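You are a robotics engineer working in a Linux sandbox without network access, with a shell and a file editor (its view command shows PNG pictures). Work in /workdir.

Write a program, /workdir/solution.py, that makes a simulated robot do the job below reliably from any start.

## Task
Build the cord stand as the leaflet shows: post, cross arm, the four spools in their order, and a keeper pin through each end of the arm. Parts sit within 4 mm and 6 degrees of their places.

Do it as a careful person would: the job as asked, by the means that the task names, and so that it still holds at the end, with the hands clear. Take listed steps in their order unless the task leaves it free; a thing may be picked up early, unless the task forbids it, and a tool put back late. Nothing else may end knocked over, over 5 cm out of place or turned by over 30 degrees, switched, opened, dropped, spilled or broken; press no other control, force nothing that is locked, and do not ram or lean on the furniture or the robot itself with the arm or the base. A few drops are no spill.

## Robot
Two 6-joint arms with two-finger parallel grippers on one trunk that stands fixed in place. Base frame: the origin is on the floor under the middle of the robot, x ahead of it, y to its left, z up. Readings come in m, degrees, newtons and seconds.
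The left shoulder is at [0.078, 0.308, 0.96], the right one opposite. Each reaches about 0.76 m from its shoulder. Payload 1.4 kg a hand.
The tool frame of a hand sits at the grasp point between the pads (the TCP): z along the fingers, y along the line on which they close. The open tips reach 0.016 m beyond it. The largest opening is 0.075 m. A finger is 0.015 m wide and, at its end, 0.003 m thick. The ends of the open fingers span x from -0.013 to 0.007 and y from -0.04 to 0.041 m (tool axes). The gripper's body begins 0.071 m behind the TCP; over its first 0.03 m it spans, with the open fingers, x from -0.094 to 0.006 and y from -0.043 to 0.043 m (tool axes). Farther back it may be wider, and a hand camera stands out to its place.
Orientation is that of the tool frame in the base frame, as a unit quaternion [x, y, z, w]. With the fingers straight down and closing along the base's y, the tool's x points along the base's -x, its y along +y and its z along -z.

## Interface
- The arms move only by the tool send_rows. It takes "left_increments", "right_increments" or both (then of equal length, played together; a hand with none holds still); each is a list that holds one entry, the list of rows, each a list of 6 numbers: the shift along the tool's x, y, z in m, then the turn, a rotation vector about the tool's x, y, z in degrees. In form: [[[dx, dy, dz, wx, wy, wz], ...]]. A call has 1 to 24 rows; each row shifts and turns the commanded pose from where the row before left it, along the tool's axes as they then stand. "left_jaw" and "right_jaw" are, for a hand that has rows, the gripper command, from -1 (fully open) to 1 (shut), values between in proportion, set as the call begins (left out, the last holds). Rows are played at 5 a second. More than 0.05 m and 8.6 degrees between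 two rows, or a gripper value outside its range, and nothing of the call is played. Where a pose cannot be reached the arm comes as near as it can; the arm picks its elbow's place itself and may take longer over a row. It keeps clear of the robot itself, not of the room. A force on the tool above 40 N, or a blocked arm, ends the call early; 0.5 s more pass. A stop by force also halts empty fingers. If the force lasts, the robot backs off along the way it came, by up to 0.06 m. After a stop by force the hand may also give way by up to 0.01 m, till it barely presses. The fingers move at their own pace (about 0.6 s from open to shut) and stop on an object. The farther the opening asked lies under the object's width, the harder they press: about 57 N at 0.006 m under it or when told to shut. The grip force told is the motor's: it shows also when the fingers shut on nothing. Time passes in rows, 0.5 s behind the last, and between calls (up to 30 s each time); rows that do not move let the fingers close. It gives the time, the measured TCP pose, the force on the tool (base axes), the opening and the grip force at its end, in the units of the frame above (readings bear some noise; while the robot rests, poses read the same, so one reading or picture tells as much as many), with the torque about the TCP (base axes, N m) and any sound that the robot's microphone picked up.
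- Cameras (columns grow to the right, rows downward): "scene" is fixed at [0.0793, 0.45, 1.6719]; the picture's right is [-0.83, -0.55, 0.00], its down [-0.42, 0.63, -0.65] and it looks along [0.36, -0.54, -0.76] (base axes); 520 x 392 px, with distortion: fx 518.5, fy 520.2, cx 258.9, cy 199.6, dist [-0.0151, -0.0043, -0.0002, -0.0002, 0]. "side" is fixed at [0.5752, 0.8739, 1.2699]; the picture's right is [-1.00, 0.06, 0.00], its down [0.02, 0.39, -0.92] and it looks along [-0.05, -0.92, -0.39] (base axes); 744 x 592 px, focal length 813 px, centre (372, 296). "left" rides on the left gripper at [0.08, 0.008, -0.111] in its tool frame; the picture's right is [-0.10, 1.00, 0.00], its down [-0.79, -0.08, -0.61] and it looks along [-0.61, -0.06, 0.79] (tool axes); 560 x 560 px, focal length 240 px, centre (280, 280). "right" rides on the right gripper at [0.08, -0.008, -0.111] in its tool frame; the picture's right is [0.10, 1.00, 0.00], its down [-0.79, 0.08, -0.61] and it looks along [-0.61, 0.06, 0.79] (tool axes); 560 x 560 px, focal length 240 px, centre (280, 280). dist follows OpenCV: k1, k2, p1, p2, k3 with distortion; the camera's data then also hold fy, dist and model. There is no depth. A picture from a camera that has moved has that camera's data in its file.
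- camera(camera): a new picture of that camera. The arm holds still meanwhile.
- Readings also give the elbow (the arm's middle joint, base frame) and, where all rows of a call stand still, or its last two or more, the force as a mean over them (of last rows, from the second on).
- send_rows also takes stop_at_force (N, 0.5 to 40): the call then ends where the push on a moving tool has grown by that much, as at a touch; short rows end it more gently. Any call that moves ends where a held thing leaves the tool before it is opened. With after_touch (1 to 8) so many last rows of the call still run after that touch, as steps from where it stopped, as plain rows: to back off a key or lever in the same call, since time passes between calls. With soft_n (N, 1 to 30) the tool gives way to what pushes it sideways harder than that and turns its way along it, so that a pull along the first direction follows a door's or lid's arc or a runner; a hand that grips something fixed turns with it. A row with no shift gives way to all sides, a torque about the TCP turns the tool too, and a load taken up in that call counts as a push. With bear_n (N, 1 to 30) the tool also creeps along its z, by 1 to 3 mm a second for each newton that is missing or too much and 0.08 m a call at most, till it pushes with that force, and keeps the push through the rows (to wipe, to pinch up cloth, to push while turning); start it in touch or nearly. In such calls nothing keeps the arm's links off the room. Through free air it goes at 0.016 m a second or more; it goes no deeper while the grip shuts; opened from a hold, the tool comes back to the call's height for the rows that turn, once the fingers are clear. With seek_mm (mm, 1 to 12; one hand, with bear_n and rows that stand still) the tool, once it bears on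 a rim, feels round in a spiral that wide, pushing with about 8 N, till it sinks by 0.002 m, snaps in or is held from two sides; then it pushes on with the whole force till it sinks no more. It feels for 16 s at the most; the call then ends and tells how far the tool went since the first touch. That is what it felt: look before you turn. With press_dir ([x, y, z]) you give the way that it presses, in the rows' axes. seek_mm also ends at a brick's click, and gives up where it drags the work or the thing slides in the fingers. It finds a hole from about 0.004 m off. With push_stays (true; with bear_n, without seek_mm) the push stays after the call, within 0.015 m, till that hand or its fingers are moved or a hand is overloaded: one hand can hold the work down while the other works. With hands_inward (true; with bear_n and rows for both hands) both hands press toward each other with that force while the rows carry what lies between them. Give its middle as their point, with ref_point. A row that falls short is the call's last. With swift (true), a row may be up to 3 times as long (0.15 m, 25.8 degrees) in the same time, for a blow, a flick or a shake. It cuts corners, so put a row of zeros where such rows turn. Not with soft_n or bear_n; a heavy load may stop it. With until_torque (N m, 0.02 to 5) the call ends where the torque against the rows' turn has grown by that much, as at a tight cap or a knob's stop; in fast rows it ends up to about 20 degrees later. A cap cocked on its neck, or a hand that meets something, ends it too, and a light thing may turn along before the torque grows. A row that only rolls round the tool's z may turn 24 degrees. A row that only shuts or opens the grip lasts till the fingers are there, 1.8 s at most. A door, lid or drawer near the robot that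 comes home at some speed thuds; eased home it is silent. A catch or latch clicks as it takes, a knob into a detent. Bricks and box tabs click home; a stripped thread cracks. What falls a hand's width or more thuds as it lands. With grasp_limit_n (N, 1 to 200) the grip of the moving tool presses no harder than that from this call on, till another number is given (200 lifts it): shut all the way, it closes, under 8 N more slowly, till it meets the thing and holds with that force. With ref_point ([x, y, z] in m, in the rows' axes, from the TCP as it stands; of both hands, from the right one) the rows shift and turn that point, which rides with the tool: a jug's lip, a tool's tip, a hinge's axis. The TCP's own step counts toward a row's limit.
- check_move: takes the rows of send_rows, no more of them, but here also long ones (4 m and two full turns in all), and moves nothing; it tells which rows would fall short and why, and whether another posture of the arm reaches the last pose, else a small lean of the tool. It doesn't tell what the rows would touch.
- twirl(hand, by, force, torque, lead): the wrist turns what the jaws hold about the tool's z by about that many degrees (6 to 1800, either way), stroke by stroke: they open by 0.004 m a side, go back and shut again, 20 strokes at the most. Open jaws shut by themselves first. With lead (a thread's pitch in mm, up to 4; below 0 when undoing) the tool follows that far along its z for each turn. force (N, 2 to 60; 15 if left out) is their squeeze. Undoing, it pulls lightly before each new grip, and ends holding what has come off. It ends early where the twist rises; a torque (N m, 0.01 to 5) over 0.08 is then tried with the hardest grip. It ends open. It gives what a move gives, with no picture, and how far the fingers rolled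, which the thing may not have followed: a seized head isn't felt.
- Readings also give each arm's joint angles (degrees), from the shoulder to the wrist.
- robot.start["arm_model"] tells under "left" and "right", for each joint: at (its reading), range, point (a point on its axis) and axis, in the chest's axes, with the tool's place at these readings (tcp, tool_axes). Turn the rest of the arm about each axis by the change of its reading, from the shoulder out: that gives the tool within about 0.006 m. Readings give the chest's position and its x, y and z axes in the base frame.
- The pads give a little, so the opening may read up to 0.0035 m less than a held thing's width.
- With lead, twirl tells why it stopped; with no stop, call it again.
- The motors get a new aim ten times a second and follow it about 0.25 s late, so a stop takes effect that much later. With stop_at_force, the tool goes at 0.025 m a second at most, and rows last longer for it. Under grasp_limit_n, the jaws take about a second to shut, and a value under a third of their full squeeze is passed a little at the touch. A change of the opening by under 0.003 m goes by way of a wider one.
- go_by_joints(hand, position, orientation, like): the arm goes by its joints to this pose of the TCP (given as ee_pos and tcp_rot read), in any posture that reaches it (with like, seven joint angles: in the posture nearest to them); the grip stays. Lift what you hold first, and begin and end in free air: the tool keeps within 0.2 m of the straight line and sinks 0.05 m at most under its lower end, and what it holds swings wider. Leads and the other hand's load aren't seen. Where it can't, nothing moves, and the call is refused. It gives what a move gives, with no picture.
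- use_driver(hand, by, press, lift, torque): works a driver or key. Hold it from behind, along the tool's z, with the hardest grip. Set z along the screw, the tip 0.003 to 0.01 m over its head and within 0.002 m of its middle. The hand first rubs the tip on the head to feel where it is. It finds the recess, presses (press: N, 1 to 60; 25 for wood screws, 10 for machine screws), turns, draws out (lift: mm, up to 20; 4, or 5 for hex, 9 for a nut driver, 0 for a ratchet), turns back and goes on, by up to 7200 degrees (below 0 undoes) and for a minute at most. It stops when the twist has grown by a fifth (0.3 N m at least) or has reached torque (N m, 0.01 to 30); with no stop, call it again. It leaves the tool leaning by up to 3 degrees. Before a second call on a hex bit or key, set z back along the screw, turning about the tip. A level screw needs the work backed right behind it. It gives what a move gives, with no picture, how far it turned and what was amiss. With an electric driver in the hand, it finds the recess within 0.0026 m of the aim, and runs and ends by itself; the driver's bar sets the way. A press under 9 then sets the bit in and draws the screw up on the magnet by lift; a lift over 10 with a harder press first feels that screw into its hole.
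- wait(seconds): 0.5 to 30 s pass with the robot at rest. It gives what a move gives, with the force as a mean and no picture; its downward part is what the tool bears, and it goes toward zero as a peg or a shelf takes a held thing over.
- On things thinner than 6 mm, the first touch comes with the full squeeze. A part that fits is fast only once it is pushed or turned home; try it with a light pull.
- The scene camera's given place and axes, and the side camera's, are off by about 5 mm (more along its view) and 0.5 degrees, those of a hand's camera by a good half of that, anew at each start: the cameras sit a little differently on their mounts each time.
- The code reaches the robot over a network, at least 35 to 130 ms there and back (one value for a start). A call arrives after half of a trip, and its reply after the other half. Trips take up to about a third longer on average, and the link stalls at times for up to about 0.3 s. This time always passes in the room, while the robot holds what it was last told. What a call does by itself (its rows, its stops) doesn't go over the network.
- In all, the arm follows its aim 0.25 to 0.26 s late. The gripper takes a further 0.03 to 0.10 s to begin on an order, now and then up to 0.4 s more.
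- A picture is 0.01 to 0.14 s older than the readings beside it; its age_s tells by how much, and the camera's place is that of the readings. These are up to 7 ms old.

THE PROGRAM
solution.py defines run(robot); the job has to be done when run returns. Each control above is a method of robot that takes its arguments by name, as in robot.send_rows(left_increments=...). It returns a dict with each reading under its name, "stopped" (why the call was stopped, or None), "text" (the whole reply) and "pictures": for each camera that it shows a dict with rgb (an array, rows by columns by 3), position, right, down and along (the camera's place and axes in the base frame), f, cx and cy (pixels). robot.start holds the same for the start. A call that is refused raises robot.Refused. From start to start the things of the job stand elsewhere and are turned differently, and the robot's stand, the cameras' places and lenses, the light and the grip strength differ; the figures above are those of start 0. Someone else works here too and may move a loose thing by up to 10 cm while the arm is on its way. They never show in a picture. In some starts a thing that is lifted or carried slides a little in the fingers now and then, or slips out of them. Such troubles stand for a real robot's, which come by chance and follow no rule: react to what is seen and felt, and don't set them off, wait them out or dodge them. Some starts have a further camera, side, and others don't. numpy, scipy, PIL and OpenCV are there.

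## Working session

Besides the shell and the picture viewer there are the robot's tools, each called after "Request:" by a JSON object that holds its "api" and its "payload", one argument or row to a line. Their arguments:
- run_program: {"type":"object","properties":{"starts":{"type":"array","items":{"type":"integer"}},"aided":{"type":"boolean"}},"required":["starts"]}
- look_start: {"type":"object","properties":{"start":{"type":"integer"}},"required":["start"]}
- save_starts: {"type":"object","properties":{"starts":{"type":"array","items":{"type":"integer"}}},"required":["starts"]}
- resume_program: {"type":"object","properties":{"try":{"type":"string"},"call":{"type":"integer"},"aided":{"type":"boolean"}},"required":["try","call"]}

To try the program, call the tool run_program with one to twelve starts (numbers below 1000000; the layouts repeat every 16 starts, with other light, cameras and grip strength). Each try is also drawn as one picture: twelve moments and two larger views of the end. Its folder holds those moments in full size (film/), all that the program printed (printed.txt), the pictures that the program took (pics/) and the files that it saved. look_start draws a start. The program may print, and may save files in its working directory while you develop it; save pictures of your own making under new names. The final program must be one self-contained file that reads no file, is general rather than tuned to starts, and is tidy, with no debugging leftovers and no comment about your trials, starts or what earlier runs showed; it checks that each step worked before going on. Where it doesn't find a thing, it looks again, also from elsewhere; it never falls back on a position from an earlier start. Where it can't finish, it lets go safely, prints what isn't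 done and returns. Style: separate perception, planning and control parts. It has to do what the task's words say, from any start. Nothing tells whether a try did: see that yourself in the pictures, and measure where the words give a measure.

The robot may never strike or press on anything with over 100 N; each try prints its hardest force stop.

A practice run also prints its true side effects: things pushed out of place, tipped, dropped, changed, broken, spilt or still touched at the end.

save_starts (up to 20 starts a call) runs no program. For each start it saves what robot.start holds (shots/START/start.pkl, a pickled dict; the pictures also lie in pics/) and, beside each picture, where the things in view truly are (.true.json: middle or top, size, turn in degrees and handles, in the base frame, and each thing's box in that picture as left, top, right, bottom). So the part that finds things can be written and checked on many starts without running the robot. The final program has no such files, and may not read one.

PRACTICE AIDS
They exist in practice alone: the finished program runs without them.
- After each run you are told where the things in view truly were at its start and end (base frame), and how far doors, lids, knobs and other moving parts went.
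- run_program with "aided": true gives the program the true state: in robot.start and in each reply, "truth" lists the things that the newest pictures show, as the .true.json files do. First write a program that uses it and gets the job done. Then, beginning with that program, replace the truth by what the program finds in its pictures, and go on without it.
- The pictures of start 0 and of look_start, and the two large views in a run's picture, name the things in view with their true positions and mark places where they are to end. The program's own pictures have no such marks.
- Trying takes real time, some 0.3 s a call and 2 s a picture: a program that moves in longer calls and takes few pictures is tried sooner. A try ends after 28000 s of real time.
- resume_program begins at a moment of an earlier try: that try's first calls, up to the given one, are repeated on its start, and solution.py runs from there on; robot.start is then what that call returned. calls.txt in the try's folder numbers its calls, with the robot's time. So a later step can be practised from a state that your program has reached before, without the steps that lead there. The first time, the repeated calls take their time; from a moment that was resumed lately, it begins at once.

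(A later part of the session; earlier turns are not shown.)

```bash
cd /workdir && wc -l src/*.py && cat src/f_eyes.py
```

```text
   219 src/a_math.py
   288 src/b_shapes.py
    43 src/c_colour.py
   264 src/d_fit.py
   245 src/e_world.py
   422 src/f_eyes.py
   671 src/g_plan.py
   122 src/h_arm.py
   555 src/i_job.py
  2829 total


# ----------------------------------------------------------------------------
# Looking: the board, the hands' true places, and the parts
# ----------------------------------------------------------------------------

def lookup(image, pixels, outside):
    """Nearest-pixel values of an image."""
    index = np.round(np.clip(pixels, -2, 9999)).astype(int)
    within = (index >= 0).all(-1) & (index < image.shape[1::-1]).all(-1)
    return np.where(within, image[index[..., 1] * within, index[..., 0] * within], outside)


def wide(image):
    """Only those bright areas of a map that are wider than any part, or that run off its rim."""
    padded = np.pad(image, 20, constant_values=1)
    return cv2.morphologyEx(padded, cv2.MORPH_OPEN, np.ones((21, 21)))[20:-20, 20:-20]


class Evidence:
    """How much better each pixel of a view suits a part than what is known to be there."""

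    def __init__(self, view, things):
        self.view = view
        self.depth, stuff = view.expect(things)
        self.usual = np.zeros(stuff.shape, np.float32)
        for known in np.unique(stuff):
            self.usual[stuff == known] = colour_odds(view.tones[stuff == known], known)
        self.plain = cv2.morphologyEx(stuff.astype(np.uint8), cv2.MORPH_GRADIENT, np.ones((3, 3))) == 0
        self.floor = (stuff != TABLE) | (self.usual > np.maximum(colour_odds(view.tones, STEEL), 0))
        self._gains = {}

    def gain(self, stuff):
        if stuff not in self._gains:
            odds = colour_odds(self.view.tones, stuff) - self.usual
            self._gains[stuff] = (np.tanh(odds / 3) * self.plain).astype(np.float32)
        return self._gains[stuff]

    def visible(self, points):
        """Pixels of world points, their distances, and which of them nothing known hides."""
        pixels, depth = self.view.project(points)
        distance = norm(points - self.view.eye.world()[:3, 3])
        return pixels, distance, (depth > 0.03) & (lookup(self.depth, pixels, 0) > distance - 4 * MM)

    def vote(self, shape, T):
        """For each pose of a shape: the gain over its visible skin, and that skin's size in pixels."""
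        points = apply(T, shape.skin)
        pixels, distance, seen = self.visible(points)
        normals = shape.skin_normals @ np.swapaxes(T[..., :3, :3], -1, -2)
        facing = ((self.view.eye.world()[:3, 3] - points) * normals).sum(-1) / distance
        area = seen * np.maximum(facing, 0) * shape.skin_area * (self.view.f / distance) ** 2
        gains = np.zeros(area.shape)
        for stuff in np.unique(shape.skin_stuff):
            some = shape.skin_stuff == stuff
            gains[..., some] = lookup(self.gain(stuff), pixels[..., some, :], 0)
        return (gains * area).sum(-1), area.sum(-1)


class Finder:
    """Searches a set of views for parts whose place is not known."""

    def __init__(self, world, views, *doubted):
        self.world, self.views = world, views
        self.evidence = [Evidence(view, world.things(*doubted)) for view in views]
        self.off_table = wide(1 - self._from_above(0, lambda e: e.floor)[0]) > 0.55

    def leaflet(self):
        """A solid that covers the leaflet: the wide thing behind the board, leaning away."""
        cells = self.world.cells[::2, ::2]
        behind = self.off_table & (cells[..., 0] > BOARD_HALF[0] * MM) & (np.abs(cells[..., 1]) < 0.42)
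        _, labels, stats, _ = cv2.connectedComponentsWithStats(behind.astype(np.uint8))
        if len(stats) < 2 or stats[1:, cv2.CC_STAT_AREA].max() < 100:
            return None
        patch = cells[labels == 1 + stats[1:, cv2.CC_STAT_AREA].argmax()]
        base = at_height(cv2.convexHull(patch.astype(np.float32))[:, 0], -BOARD_THICK * MM)
        shape = Shape(10)
        shape.solids.append(Solid(np.vstack([base, base + (0.2, 0, 0), base + (0.12, 0, 0.24)]), ANY))
        return Node(np.eye(4), self.world.board, shape.done())

    def _from_above(self, height, image_of):
        """An image of every view, laid on the map at a height and averaged; and the number of views."""
        world = self.world
        level = np.minimum(world.heights, 0)[::2, ::2, None] + height
        points = apply(world.board.T, np.dstack([world.cells[::2, ::2], level]))
        total, count = np.zeros(level.shape[:2], np.float32), np.zeros(level.shape[:2], np.float32)
        for evidence in self.evidence:
            pixels, distance, seen = evidence.visible(points)
            weight = seen * np.minimum(evidence.view.f / distance / 600, 1)
            total += weight * lookup(image_of(evidence), pixels, 0)
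            count += weight
        return total / (count + 0.2), points

    def _candidates(self, rest, near):
        """Places and headings (x, y, yaw) at which the map shows the patch of a part lying so."""
        cell = 2 * self.world.CELL
        gain, points = self._from_above(rest.height, lambda e: np.max([e.gain(s) for s in rest.stuffs], 0))
        gain = np.where(self.off_table, -0.5, gain - 2 * wide(np.maximum(cv2.dilate(gain, np.ones((3, 3))), 0)))
        reach = int(rest.length / cell / 2) + 2
        offsets = np.dstack(np.mgrid[-reach:reach + 1, -reach:reach + 1]) * cell
        yaws = np.arange(0, 180, 3 if rest.length > 2 * rest.width else 180) * DEG
        responses = []
        for yaw in yaws:
            along = np.abs(offsets @ spin(2, yaw)[:2, :2])
            kernel = np.clip((np.array([rest.length, rest.width]) / 2 - along) / cell + 0.5, 0, 1).prod(2)
            responses.append(cv2.filter2D(gain.astype(np.float32), -1, kernel / kernel.sum()))
        best, heading = np.max(responses, 0), yaws[np.argmax(responses, 0)]
        if near is not None:
            best[norm(points[..., :2] - near[0][:2]) > near[1]] = -1
        found = []
        while len(found) < 3 and best.max() > 0.08:
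            at = np.unravel_index(best.argmax(), best.shape)
            found.append((*points[at][:2], heading[at] + np.arctan2(*self.world.board.T[1::-1, 0])))
            best[norm(points[..., :2] - points[at][:2]) < max(0.02, rest.length / 3)] = -1
        return found

    def merit(self, shape, T):
        """The mean gain over the shape's skin; a pose that shows little of it counts for less."""
        votes = [evidence.vote(shape, T) for evidence in self.evidence]
        return sum(gain / np.sqrt(area + 20) for gain, area in votes)

    def colours(self, thing):
        """From 1 where all pixels have a thing's colours to -1 where all show what lies behind it."""
        gain, area = np.sum([evidence.vote(thing.shape, thing.world()) for evidence in self.evidence], 0)
        return gain / (area + 1e-6)

    def _settle(self, part, rest, x, y, yaw):
        """The resting pose near a candidate that best explains the colours."""
        def poses(v):
            R = spin(2, v[:, 2]) @ spin(1, v[:, 3]) @ spin(0, v[:, 4])
            return self.world.set_down(pose(R, at_height(v[:, :2], 0)) @ rest.T, part.shape)

        def score(v):
            return self.merit(part.shape, poses(v)) - 0.15 * ((v[:, 3:] / rest.sway) ** 2).sum(1)

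        long = rest.length > 2 * rest.width
        yaws = yaw + np.arange(0, 360, 180 if long else 15) * DEG
        first = np.array([(x, y, a, 0, 0) for a in yaws])
        sigmas = np.r_[5 * MM, 5 * MM, (2 if long else 20) * DEG, rest.sway]
        best, merit = climb(score, first[score(first).argmax()], np.diag(sigmas ** 2), 5, 80)
        return merit, poses(best[None])[0]

    def _best_pose(self, part, near):
        """The pose of a part that suits the views best, with its covariance; or None."""
        world = self.world
        guesses = [self._settle(part, rest, *at) for rest in part.kind.rests for at in self._candidates(rest, near)]
        guesses = [T for _, T in sorted(guesses, key=lambda guess: -guess[0])[:4]]
        guesses += world.sockets(part) if near is None else [part.T]
        others, results = world.things(part), []
        for T in guesses:
            trial = Node(T, None, part.shape, loose_doubt(part.kind, T, 2.5, 5))
            sets, (cov,) = fit(self.views, [trial], others + [trial], [trial], 4)
            share, length = support(sets, trial)
            colours = self.colours(trial)
            room = min(thing.shape.distance(apply(inv(thing.world()) @ trial.T, part.shape.probes)).min()
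                       for thing in others if thing is not world.board)
            if share > 0.58 and length > 40 and colours > 0.1 and room > -4 * MM:
                results.append((share + 0.5 * colours, trial.T, cov))
        return max(results, key=lambda result: result[0])[1:] if results else None

    def find(self, part, near=None):
        """Look for one part, anywhere or within near = (point, radius). True if it was found."""
        best = self._best_pose(part, near)
        if best is not None:
            (part.T, part.cov), part.parent, part.state, part.seat = best, None, "loose", None
            self.evidence = [Evidence(view, self.world.things()) for view in self.views]
        return best is not None

    def foot(self):
        """Where on the board the foot stands, if it is not where it was."""
        foot = self.world.foot

        def poses(v):
            return foot.T @ pose(spin(2, v[:, 2]), at_height(v[:, :2], 0))

        cov = np.diag(np.array([0.05, 0.05, 12 * DEG]) ** 2)
        best, _ = climb(lambda v: self.merit(foot.shape, foot.parent.T @ poses(v)), np.zeros(3), cov, 8, 150)
        return poses(best[None])[0]


FITS = 0.5


def in_axes_of(T, cov):
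    """A covariance given in the outer frame's axes, as seen in the axes of T."""
    R = block_diag(T[:3, :3], T[:3, :3])
    return R.T @ cov @ R


def about_centre(kind, cov):
    """A part's covariance from that of its middle; a round part's spin is not estimated."""
    if kind.round:
        cov = cov.copy()
        cov[5, :], cov[:, 5], cov[5, 5] = 0, 0, (0.05 * DEG) ** 2
    to_centre = adjoint(pose(p=kind.shape.centre))
    return to_centre @ cov @ to_centre.T


def loose_doubt(kind, T, mm, degrees):
    """Covariance for a part that lies at about T: its height is known better than its place."""
    return about_centre(kind, in_axes_of(T, spread(mm, mm, mm / 2.5, degrees / 1.5, degrees / 1.5, degrees)))


def grip_doubt(kind, T, mm, degrees):
    """Covariance for a part at about T in the tool frame: it slides and turns between the pads."""
    to_part = adjoint(inv(T))
    cov = to_part @ spread(mm, mm / 5, mm, degrees / 4, degrees, degrees / 4) @ to_part.T
    return about_centre(kind, cov) if kind.round else cov


def refit(views, part, scene, mean, doubts, restarts):
    """Measure a part that is expected at mean, doubting that more and more until it fits every view.

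    Returns the share of its outline that shows, or None if too little of it is in view.
    The part is left as it was unless the share is at least FITS.
    """
    last, cov = part.T, part.cov
    near = about_centre(part.kind, spread(0.8, 0.8, 0.8, 1.5, 1.5, 1.5))
    others = np.random.default_rng(4).multivariate_normal(np.zeros(6), doubts[1], restarts, method="eigh")
    trials = [(doubts[0], (last, near))] + [(doubt, None) for doubt in doubts[1:]]
    trials += [(doubts[-1], (nudge(mean, x * (1 + 2 * k / restarts)), near)) for k, x in enumerate(others)]
    results = []
    for doubt, head_start in trials:
        part.T, part.cov = mean, doubt
        sets, (after,) = fit(views, [part], scene, [part], 4, head_start)
        share, length = support(sets, part)
        x = gap(mean, part.T)
        price = 0.05 * bool(results) + 0.02 * np.sqrt(x @ np.linalg.solve(doubts[1], x))
        results.append((share - price - (length < 40), share, length, part.T, after))
        if all(found >= 0.72 * total - 4 for found, total in map(Edges.tally, sets)):
            break
    _, share, length, T, after = max(results, key=lambda result: result[0])
    part.T, part.cov = (T, after) if share >= FITS and length >= 40 else (last, cov)
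    return share if length >= (40 if share >= FITS else 70) else None


class Eyes:
    """Takes pictures and keeps the world and the bodies true to them."""

    def __init__(self, robot, world, bodies):
        self.robot, self.world, self.bodies = robot, world, bodies
        self.fixed = {}
        for name in ("scene", "side"):
            picture = robot.start["pictures"].get(name)
            if picture is not None:
                axes = np.column_stack([picture["right"], picture["down"], picture["along"]])
                self.fixed[name] = Node(pose(Rotation.from_matrix(axes).as_matrix(), picture["position"]),
                                        cov=spread(8, 8, 14, 0.7, 0.7, 0.7))

    def _take(self, name):
        picture = self.robot.camera(camera=name)["pictures"][name]
        own = self.bodies.get(name)
        pieces = [piece for body in self.bodies.values() if body is not own for piece in body.pieces()]
        if own is None:
            return View(picture, self.fixed[name], pieces)
        return View(picture, own.eye, pieces + own.fingers + [own.palm])

    def _blueness(self, view):
        """+1 where a view shows the board, -1 where it doesn't, 0 where the robot is in the way."""
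        free = cv2.erode((view.expect([])[1] == ANY).astype(np.uint8), np.ones((9, 9)))
        blue = np.tanh(6 * (view.tones[..., 2] - view.tones[..., 1] - 0.18))
        return cv2.GaussianBlur(blue * free, (0, 0), 2)

    def _board_pattern(self):
        """Points on and around the board, in its frame, with +1 for those that are blue."""
        world = self.world
        points = np.dstack([world.cells, world.heights])[::5, ::5].reshape(-1, 3)
        signs = np.where(world.stuffs[::5, ::5].ravel() == BOARD, 1.0, -1.0)
        near = (np.abs(points[:, :2]) < (np.array(BOARD_HALF) + 45) * MM).all(1)
        return points[near], signs[near]

    def find_board(self, with_hands):
        """Place the board, and with it the world. Returns the fixed cameras' views, or None."""
        views = [self._take(name) for name in list(self.fixed) + list(self.bodies) * with_hands]
        maps = [self._blueness(view) for view in views]
        points, signs = self._board_pattern()

        def poses(v):
            return pose(spin(2, v[:, 3]), v[:, :3])

        def score(v):
            placed = apply(poses(v), points)
            agree = sum(lookup(image, view.project(placed)[0], 0) @ signs for view, image in zip(views, maps))
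            return agree - 8 * ((v[:, 2] - 0.75) / 0.015) ** 2

        cov = np.diag(np.array([0.08, 0.12, 0.01, 6 * DEG]) ** 2)
        best, agreement = climb(score, np.array([0.47, 0, 0.75, 0]), cov, 9)
        if agreement < 0.25 * len(points):
            return None
        self.world.board.T = poses(best[None])[0]
        return [view for view in views[:len(self.fixed)] if self._register(view, view.eye, True) is not None]

    def _align(self, view, node):
        """Bring a camera whose place is known only roughly near enough for the edges to be found."""
        points, signs = self._board_pattern()
        points = apply(self.world.board.T, points)
        first, eye_in_node = node.T, inv(node.world()) @ view.eye.world()
        depth = view.project(points)[1]
        weights = signs * np.clip(view.f / np.maximum(depth, 0.1) / 600, 0, 1.5) * (depth > 0.05)
        image, precision = self._blueness(view), np.linalg.inv(node.cov)

        def score(x):
            local = apply(inv(nudge(first, x) @ eye_in_node), points)
            pixels = view.centre + view.f * local[..., :2] / np.maximum(local[..., 2:], 1e-3)
            return lookup(image, pixels, 0) @ weights - 2 * ((x @ precision) * x).sum(1)

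        return nudge(first, climb(score, np.zeros(6), 1.5 * node.cov, 8)[0])

    def _register(self, view, node, rough):
        """Fit a camera's node to the board and the foot. Returns its covariance then, or None."""
        world = self.world
        landmarks = [world.board, world.foot]
        first, cov, foot, tones = node.T, node.cov, world.foot.T, view.tones
        searches = [(1, 0.6), (9, 0.6)]
        for wider, need in searches if rough else [(0, 0.6), *searches, (0, 0.35)]:
            node.cov = cov * max(wider, 1)
            view.tones = tones.copy()
            node.T = guess = self._align(view, node) if wider else first
            view.balance(view.expect(world.things())[1])
            node.T = first
            sets, (after, foot_after) = fit([view], landmarks, world.things(), [node, world.foot], 5,
                                            (guess, spread(5, 5, 5, 1, 1, 1)) if wider else None)
            share, length = support(sets, *landmarks)
            board_share, board_length = support(sets, world.board)
            if share > need or (board_share > 0.75 and board_length > 300) or (length < 100 and not wider):
                world.foot.cov = foot_after + spread(0.1, 0.1, 0.001, 0.001, 0.001, 0.05)
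                self._follow_foot(view, *support(sets, world.foot))
                information = np.linalg.inv(after) - np.linalg.inv(node.cov) + np.linalg.inv(cov)
                node.cov = after + spread(0.1, 0.1, 0.1, 0.01, 0.01, 0.01)
                return np.linalg.inv(information)
            node.T, node.cov, world.foot.T = first, cov, foot
        return None

    def _follow_foot(self, view, share, length):
        """If the foot doesn't show where it stood, look for where it has gone."""
        world, foot = self.world, self.world.foot
        if share > 0.5 or length < 300:
            return
        last, cov = foot.T, foot.cov
        for search in (False, True):
            foot.T = last
            foot.T = Finder(world, [view], foot).foot() if search else last
            foot.cov = spread(5, 5, 0.05, 0.02, 0.02, 3)
            sets, (after,) = fit([view], [foot], world.things(), [foot], 6)
            note("FOOT", share, length, support(sets, foot), gap(last, foot.T) / POSE_UNITS)
            if support(sets, foot)[0] > 0.75:
                foot.cov = after + spread(1, 1, 0.001, 0.001, 0.001, 0.5)
                world.chart()
                return
        foot.T, foot.cov = last, cov

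    def _fit_mount(self, view, body):
        """The fingers' outline tells how the camera sits on the hand."""
        sets, (cov,) = fit([view], body.fingers, [], [body.eye], 4)
        if support(sets, *body.fingers)[0] > 0.75:
            body.mount, body.mount_cov = body.eye.T, cov + spread(0.2, 0.2, 0.2, 0.02, 0.02, 0.02)
            body.mount_pictures += 1
        body.eye.T = body.mount

    def look(self, name):
        """A new picture with its camera placed by what it shows, or None if it can't be placed."""
        view = self._take(name)
        body = self.bodies.get(name)
        if body is None:
            return None if self._register(view, view.eye, False) is None else view
        if body.mount_pictures < 3 and body.held is None and body.opening > 0.07:
            self._fit_mount(view, body)
        tool, predicted, before = body.tool, body.tool.T, body.tool.cov
        after = self._register(view, tool, np.trace(before[3:, 3:]) > (1.2 * DEG) ** 2)
        if after is None:
            return None
        body.model.absorb(body.H, before, after, gap(predicted, tool.T))
        body.q = body.model.ik(tool.T)
        return view

    def measure(self, views, part):
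        """Measure a part whose pose is about known. Returns the share of it that shows, or None."""
        kind, T, scene = part.kind, part.T, self.world.things()
        if part.state == "built":
            doubts = [about_centre(kind, wider * part.seat.play) for wider in (1, 1, 12)]
            return refit(views, part, scene, part.seat.T, doubts, 4)
        if part.state == "held":
            doubts = [part.cov + grip_doubt(kind, T, *by) for by in ((0.3, 0.7), (2.5, 5), (6, 12))]
            return refit(views, part, scene, T, doubts, 10)
        doubts = [part.cov + loose_doubt(kind, T, *by) for by in ((0.8, 1.5), (3, 6), (7, 12))]
        return refit(views, part, scene, T, doubts, 0)

    def review(self, view):
        """Measure the loose parts that show well in a view; those that have gone are lost.

        From afar, a part is left as it was if its outline or its colours still show there.
        """
        for part in self.world.with_state("loose"):
            pixels, depth = view.project(apply(part.T, part.shape.corners))
            if 0.03 < depth.min() < 0.42 and view.inside(pixels).mean() > 0.6:
                before, centre, afar = (part.T, part.cov), part.centre(), depth.min() > 0.22
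                share = self.measure([view], part)
                if share is not None and share < 0.72:
                    finder = Finder(self.world, [view], part)
                    colours = finder.colours(part)
                    note("      colours", part.name, colours, afar)
                    found = (afar and colours > 0.3) or finder.find(part, (part.centre(), 0.04))
                    if not found and share < FITS and colours < (-0.2 if afar else 0.25):
                        part.state = "lost"
                if afar and norm(part.centre() - centre) < 3 * MM:
                    part.T, part.cov = before

    def find_in_seat(self, views, part):
        """Look for a part all along its way into its seat. True if it is there."""
        seat, results = part.seat, []
        doubt = about_centre(part.kind, seat.play + spread(0.5, 0.5, 2.5, 1, 1, 1))
        for out in np.arange(0, seat.depth - 3 * MM, 6 * MM):
            trial = Node(seat.T @ shift(z=out), seat.base, part.shape, doubt)
            sets, (cov,) = fit(views, [trial], self.world.things(part) + [trial], [trial], 4)
            share, length = support(sets, trial)
            results.append((share * (length > 30), trial.T, cov))
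            if results[-1][0] > 0.85:
                break
        share, T, cov = max(results, key=lambda result: result[0])
        note("   in seat", share, len(results), gap(seat.T, T) / POSE_UNITS)
        if share > 0.55:
            part.T, part.cov, part.parent, part.state = T, cov, seat.base, "built"
        return share > 0.55
```

```bash
cd /workdir && cat src/e_world.py
```

```text
# ----------------------------------------------------------------------------
# What is known: the robot's own body, and the things on the table
# ----------------------------------------------------------------------------

class Calibration:
    """A Kalman filter for the difference between an arm's motors and its true joints and tool."""

    BASE, TIP, OFFSET, SAG, PLAY, LOCAL = (slice(k, k + 6) for k in range(0, 36, 6))
    LOCAL_SIGMA = np.array([0.06, 0.06, 0.08, 0.14, 0.12, 0.12]) * DEG

    def __init__(self, chain):
        self.chain = chain
        self.x = np.zeros(36)
        self.x[self.PLAY] = -0.12 * DEG
        self.P = block_diag(spread(12, 12, 12, 0.4, 0.5, 0.5), spread(0.7, 0.7, 0.7, 0.3, 0.3, 0.3),
                            np.diag((np.array([1.0, 1.0, 1.0, 3.0, 3.0, 2.5]) * DEG) ** 2),
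                            np.diag((np.array([0.01, 0.1, 0.15, 0.7, 0.8, 0.5]) * DEG) ** 2),
                            np.eye(6) * (0.1 * DEG) ** 2, np.diag(self.LOCAL_SIGMA ** 2))

    def bend(self, torque, slack):
        """True joint angles less motor angles."""
        x = self.x
        return x[self.OFFSET] + x[self.SAG] * torque + x[self.PLAY] * slack + x[self.LOCAL]

    def base(self):
        return nudge(pose(p=self.chain.base), self.x[self.BASE]) @ pose(p=-self.chain.base)

    def frames(self, q):
        """True poses of the links and the tool at true joint angles."""
        base = self.base()
        *links, tool = (base @ T for T in self.chain.frames(q))
        return [*links, nudge(tool, self.x[self.TIP])]

    def fk(self, q):
        return self.frames(q)[3]

    def ik(self, T):
        return self.chain.ik(inv(self.base()) @ T @ inv(nudge(np.eye(4), self.x[self.TIP])))

    def margin(self, q):
        return np.minimum(self.chain.margin(q), self.chain.margin(q - self.x[self.OFFSET]))

    def sensitivity(self, q, torque, slack):
        """The tool's motion, in its own axes, per unit of each unknown."""
        tool = self.chain.fk(q)
        joints = block_diag(tool[:3, :3].T, tool[:3, :3].T) @ self.chain.jacobian(q)
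        return np.hstack([adjoint(inv(tool) @ pose(p=self.chain.base)), np.eye(6),
                          joints, joints * torque, joints * slack, joints])

    def travel(self, angle):
        """What was learned only for the last posture fades as the joints move away from it."""
        keep = np.ones(36)
        keep[self.LOCAL] = np.exp(-angle / (25 * DEG))
        self.x *= keep
        self.P *= np.outer(keep, keep)
        self.P[self.LOCAL, self.LOCAL] += np.diag((1 - keep[self.LOCAL] ** 2) * self.LOCAL_SIGMA ** 2)

    def absorb(self, H, before, after, change):
        """Take in a fit that moved the tool by change and shrank its covariance from before to after."""
        gain = self.P @ H.T @ np.linalg.inv(before)
        self.x += gain @ change
        self.P -= gain @ (before - after) @ gain.T


class Body:
    """One arm as it truly stands: joints, tool, fingers, camera and what it holds."""

    READING_NOISE = spread(0.15, 0.15, 0.15, 0.04, 0.04, 0.04)
    GEAR_PLAY = 0.15 * DEG

    def __init__(self, start, side):
        self.side = side
        self.chain = Chain(start, side)
        self.model = Calibration(self.chain)
        self.mount, self.mount_cov = MOUNTS[side], spread(2, 2, 3.5, 0.25, 0.25, 0.25)
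        self.mount_pictures, self.held = 0, None
        self.motors, self.slack = None, np.zeros(6)
        self.read(start)

    def read(self, reply):
        """Take in a reading; the TCP's place refines the rounded joint angles."""
        motors = np.array(reply[self.side + "_joint angles"])[REAL_JOINTS] * DEG
        J = self.chain.jacobian(motors)[:3]
        miss = np.array(reply[self.side + "_ee_pos"]) - self.chain.fk(motors)[:3, 3]
        motors += J.T @ np.linalg.solve(J @ J.T + 0.12 ** 2 * np.eye(3), miss)
        if self.motors is not None:
            change = motors - self.motors
            self.slack = np.clip(self.slack + change * (np.abs(change) > 0.11 * DEG) / self.GEAR_PLAY, -1, 1)
            self.model.travel(np.maximum(np.abs(change) - 0.11 * DEG, 0).sum())
        self.motors, self.opening = motors, reply[self.side + "_grip_width"]
        self.force = np.array(reply[self.side + "_wrist_force"])
        self.place()

    def load_torque(self, q):
        """Torque of the held part's weight about each joint."""
        if self.held is None:
            return np.zeros(6)
        return -9.81 * self.held.kind.mass * self.chain.jacobian(q, apply(self.held.T, self.held.shape.centre))[2]

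    def torque(self, q):
        return self.chain.weight_torque(q) + self.load_torque(q)

    def place(self):
        """Make new nodes for the present posture; earlier views keep the old ones."""
        torque = self.torque(self.motors)
        self.q = self.motors + self.model.bend(torque, self.slack)
        self.H = self.model.sensitivity(self.q, torque, self.slack)
        *links, tool = self.model.frames(self.q)
        self.tool = Node(tool, cov=self.H @ self.model.P @ self.H.T + self.READING_NOISE)
        self.eye = Node(self.mount, self.tool, cov=self.mount_cov)
        self.fingers = [Node(shift(y=k * self.opening / 2), self.tool, FINGER_SHAPES[k]) for k in (1, -1)]
        self.links = [Node(T, None, shape) for T, shape in zip(links, LINKS)]
        self.palm, self.camera = Node(np.eye(4), self.tool, PALM), Node(np.eye(4), self.tool, CAMERA)
        if self.held is not None:
            self.held.parent = self.tool

    def pieces(self):
        return self.fingers + self.links + [self.palm, self.camera]

    def berth(self, q):
        """The room that the other arm must leave to this one in a posture."""
        return [Node(T, None, shape) for T, shape in zip(self.model.frames(q), BERTHS)]


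class Rest:
    """A way in which a part can lie, and the patch by which it then shows from above."""

    def __init__(self, R, anchor, sway, height, length, width, stuffs):
        self.T = pose(R) @ pose(p=-np.array(anchor) * MM)
        self.sway = np.array(sway) * DEG
        self.height, self.length, self.width, self.stuffs = height * MM, length * MM, width * MM, stuffs


class Kind:
    """A sort of part: its shape, mass, the turns that leave it the same, and the ways it lies.

    The first few of these ways are steady enough to leave the part in on purpose.
    """

    def __init__(self, name, shape, mass, twins, rests, steady=2):
        self.name, self.shape, self.mass, self.twins = name, shape, mass, twins
        self.rests, self.steady = rests, steady
        self.round = len(twins) > 4


class Part(Node):
    """A part of the kit. It is lost (place unknown), loose, held or built into the seat it was brought to."""

    def __init__(self, name, kind):
        super().__init__(np.eye(4), None, kind.shape, None)
        self.name, self.kind, self.state = name, kind, "lost"
        self.seat = None

    def centre(self):
        return apply(self.world(), self.shape.centre)


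ON_SIDE = spin(1, np.pi / 2)
AROUND = turn(2, np.arange(0, 360, 10))


def post_kind():
    return Kind("post", post_shape(), 0.04, turn(2, [0, 90, 180, 270]),
                [Rest(ON_SIDE, (0, 0, 62), (4, 4), 14, 100, 16, [WOOD]),
                 Rest(np.eye(3), (0, 0, 62), (0.3, 0.3), 62, 16, 16, [WOOD])])


def arm_kind():
    rests = [Rest(spin(0, roll * DEG), (0, 0, ROD_HEIGHT), (4, 12), height, 236, 8, [STEEL, WOOD])
             for roll, height in ((0, 26), (90, 17), (180, 11))]
    return Kind("arm", arm_shape(), 0.12, turn(2, [0, 180]), rests)


def spool_kind(colour):
    stuffs = [colour, colour + CORD]
    return Kind("spool", spool_shape(colour), 0.04, np.vstack([AROUND, AROUND @ turn(0, 180)]),
                [Rest(ON_SIDE, ORIGIN, (9, 0.1), 24, 34, 34, stuffs),
                 Rest(np.eye(3), ORIGIN, (5, 5), 20, 34, 34, stuffs)])


def pin_kind():
    return Kind("pin", pin_shape(), 0.005, AROUND,
                [Rest(ON_SIDE, ORIGIN, (5, 0.1), 6.4, 9, 9, [YELLOW]),
                 Rest(np.eye(3), ORIGIN, (1, 1), PIN_TIP, 9, 9, [YELLOW]),
                 Rest(spin(0, np.pi), ORIGIN, (1, 1), HEAD_HALF, 9, 9, [YELLOW])], steady=1)


class World:
    """The things on the table. The board's pose, once found, anchors the world frame."""

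    CELL = 2 * MM
    AREA = np.array([[-0.28, -0.64], [0.36, 0.64]])

    def __init__(self):
        self.board = Node(np.eye(4), None, board_shape())
        self.table = Node(np.eye(4), self.board, table_shape())
        self.wall = Node(np.eye(4), self.board, wall_shape())
        self.foot = Node(pose(p=np.array(FOOT_ON_BOARD) * MM), self.board, foot_shape(),
                         spread(2, 2, 0.05, 0.02, 0.02, 1))
        self.post, self.arm = Part("post", post_kind()), Part("cross arm", arm_kind())
        self.spools = [Part(name + " spool", spool_kind(colour)) for name, colour
                       in (("red", RED), ("black", BLACK), ("blue", BLUE), ("green", GREEN))]
        pin = pin_kind()
        self.pins = [Part("keeper pin", pin), Part("keeper pin", pin)]
        self.parts = [self.post, self.arm, *self.spools, *self.pins]
        self.leaflet = None
        self.cells = np.dstack(np.meshgrid(*[np.arange(a, b, self.CELL) for a, b in self.AREA.T], indexing="ij"))
        self.chart()

    def chart(self):
        """Map the height and material of whatever a part can lie on, in the board's frame."""
        far, T = 50.0, self.board.world()
        rays = unit(at_height(self.cells.reshape(-1, 2), -far)) @ T[:3, :3].T
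        depth, stuff, _ = cast(self.furniture(), apply(T, far * EZ), rays)
        self.heights = (far + depth * (rays @ T[:3, 2])).reshape(self.cells.shape[:2])
        self.stuffs = stuff.reshape(self.cells.shape[:2])

    def ground(self, points):
        """Height of the surface under world points."""
        T = self.board.T
        index = np.round((((points - T[:3, 3]) @ T[:3, :2]) - self.AREA[0]) / self.CELL).astype(int)
        index = np.clip(index, 0, np.array(self.heights.shape) - 1)
        return T[2, 3] + self.heights[index[..., 0], index[..., 1]]

    def set_down(self, T, shape):
        """The poses T, raised or lowered until the shape just touches the surface."""
        points = apply(T, shape.probes)
        return moved(T, (self.ground(points) - points[..., 2]).max(-1)[..., None] * EZ)

    def furniture(self):
        return [self.table, self.board, self.foot]

    def with_state(self, *states):
        return [part for part in self.parts if part.state in states]

    def things(self, *but):
        """Everything whose place is known."""
        return [thing for thing in self.furniture() + self.with_state("loose", "held", "built") if thing not in but]

    def sockets(self, part):
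        """Poses in which the board holds such a part upright."""
        places = {"post": [HOLDER_ON_BOARD], "pin": [(-75.1, y, PIN_TIP + 1) for y in (-225.2, -280.2)]}
        return [self.board.T @ pose(p=np.array(p) * MM) for p in places.get(part.kind.name, ())]
```

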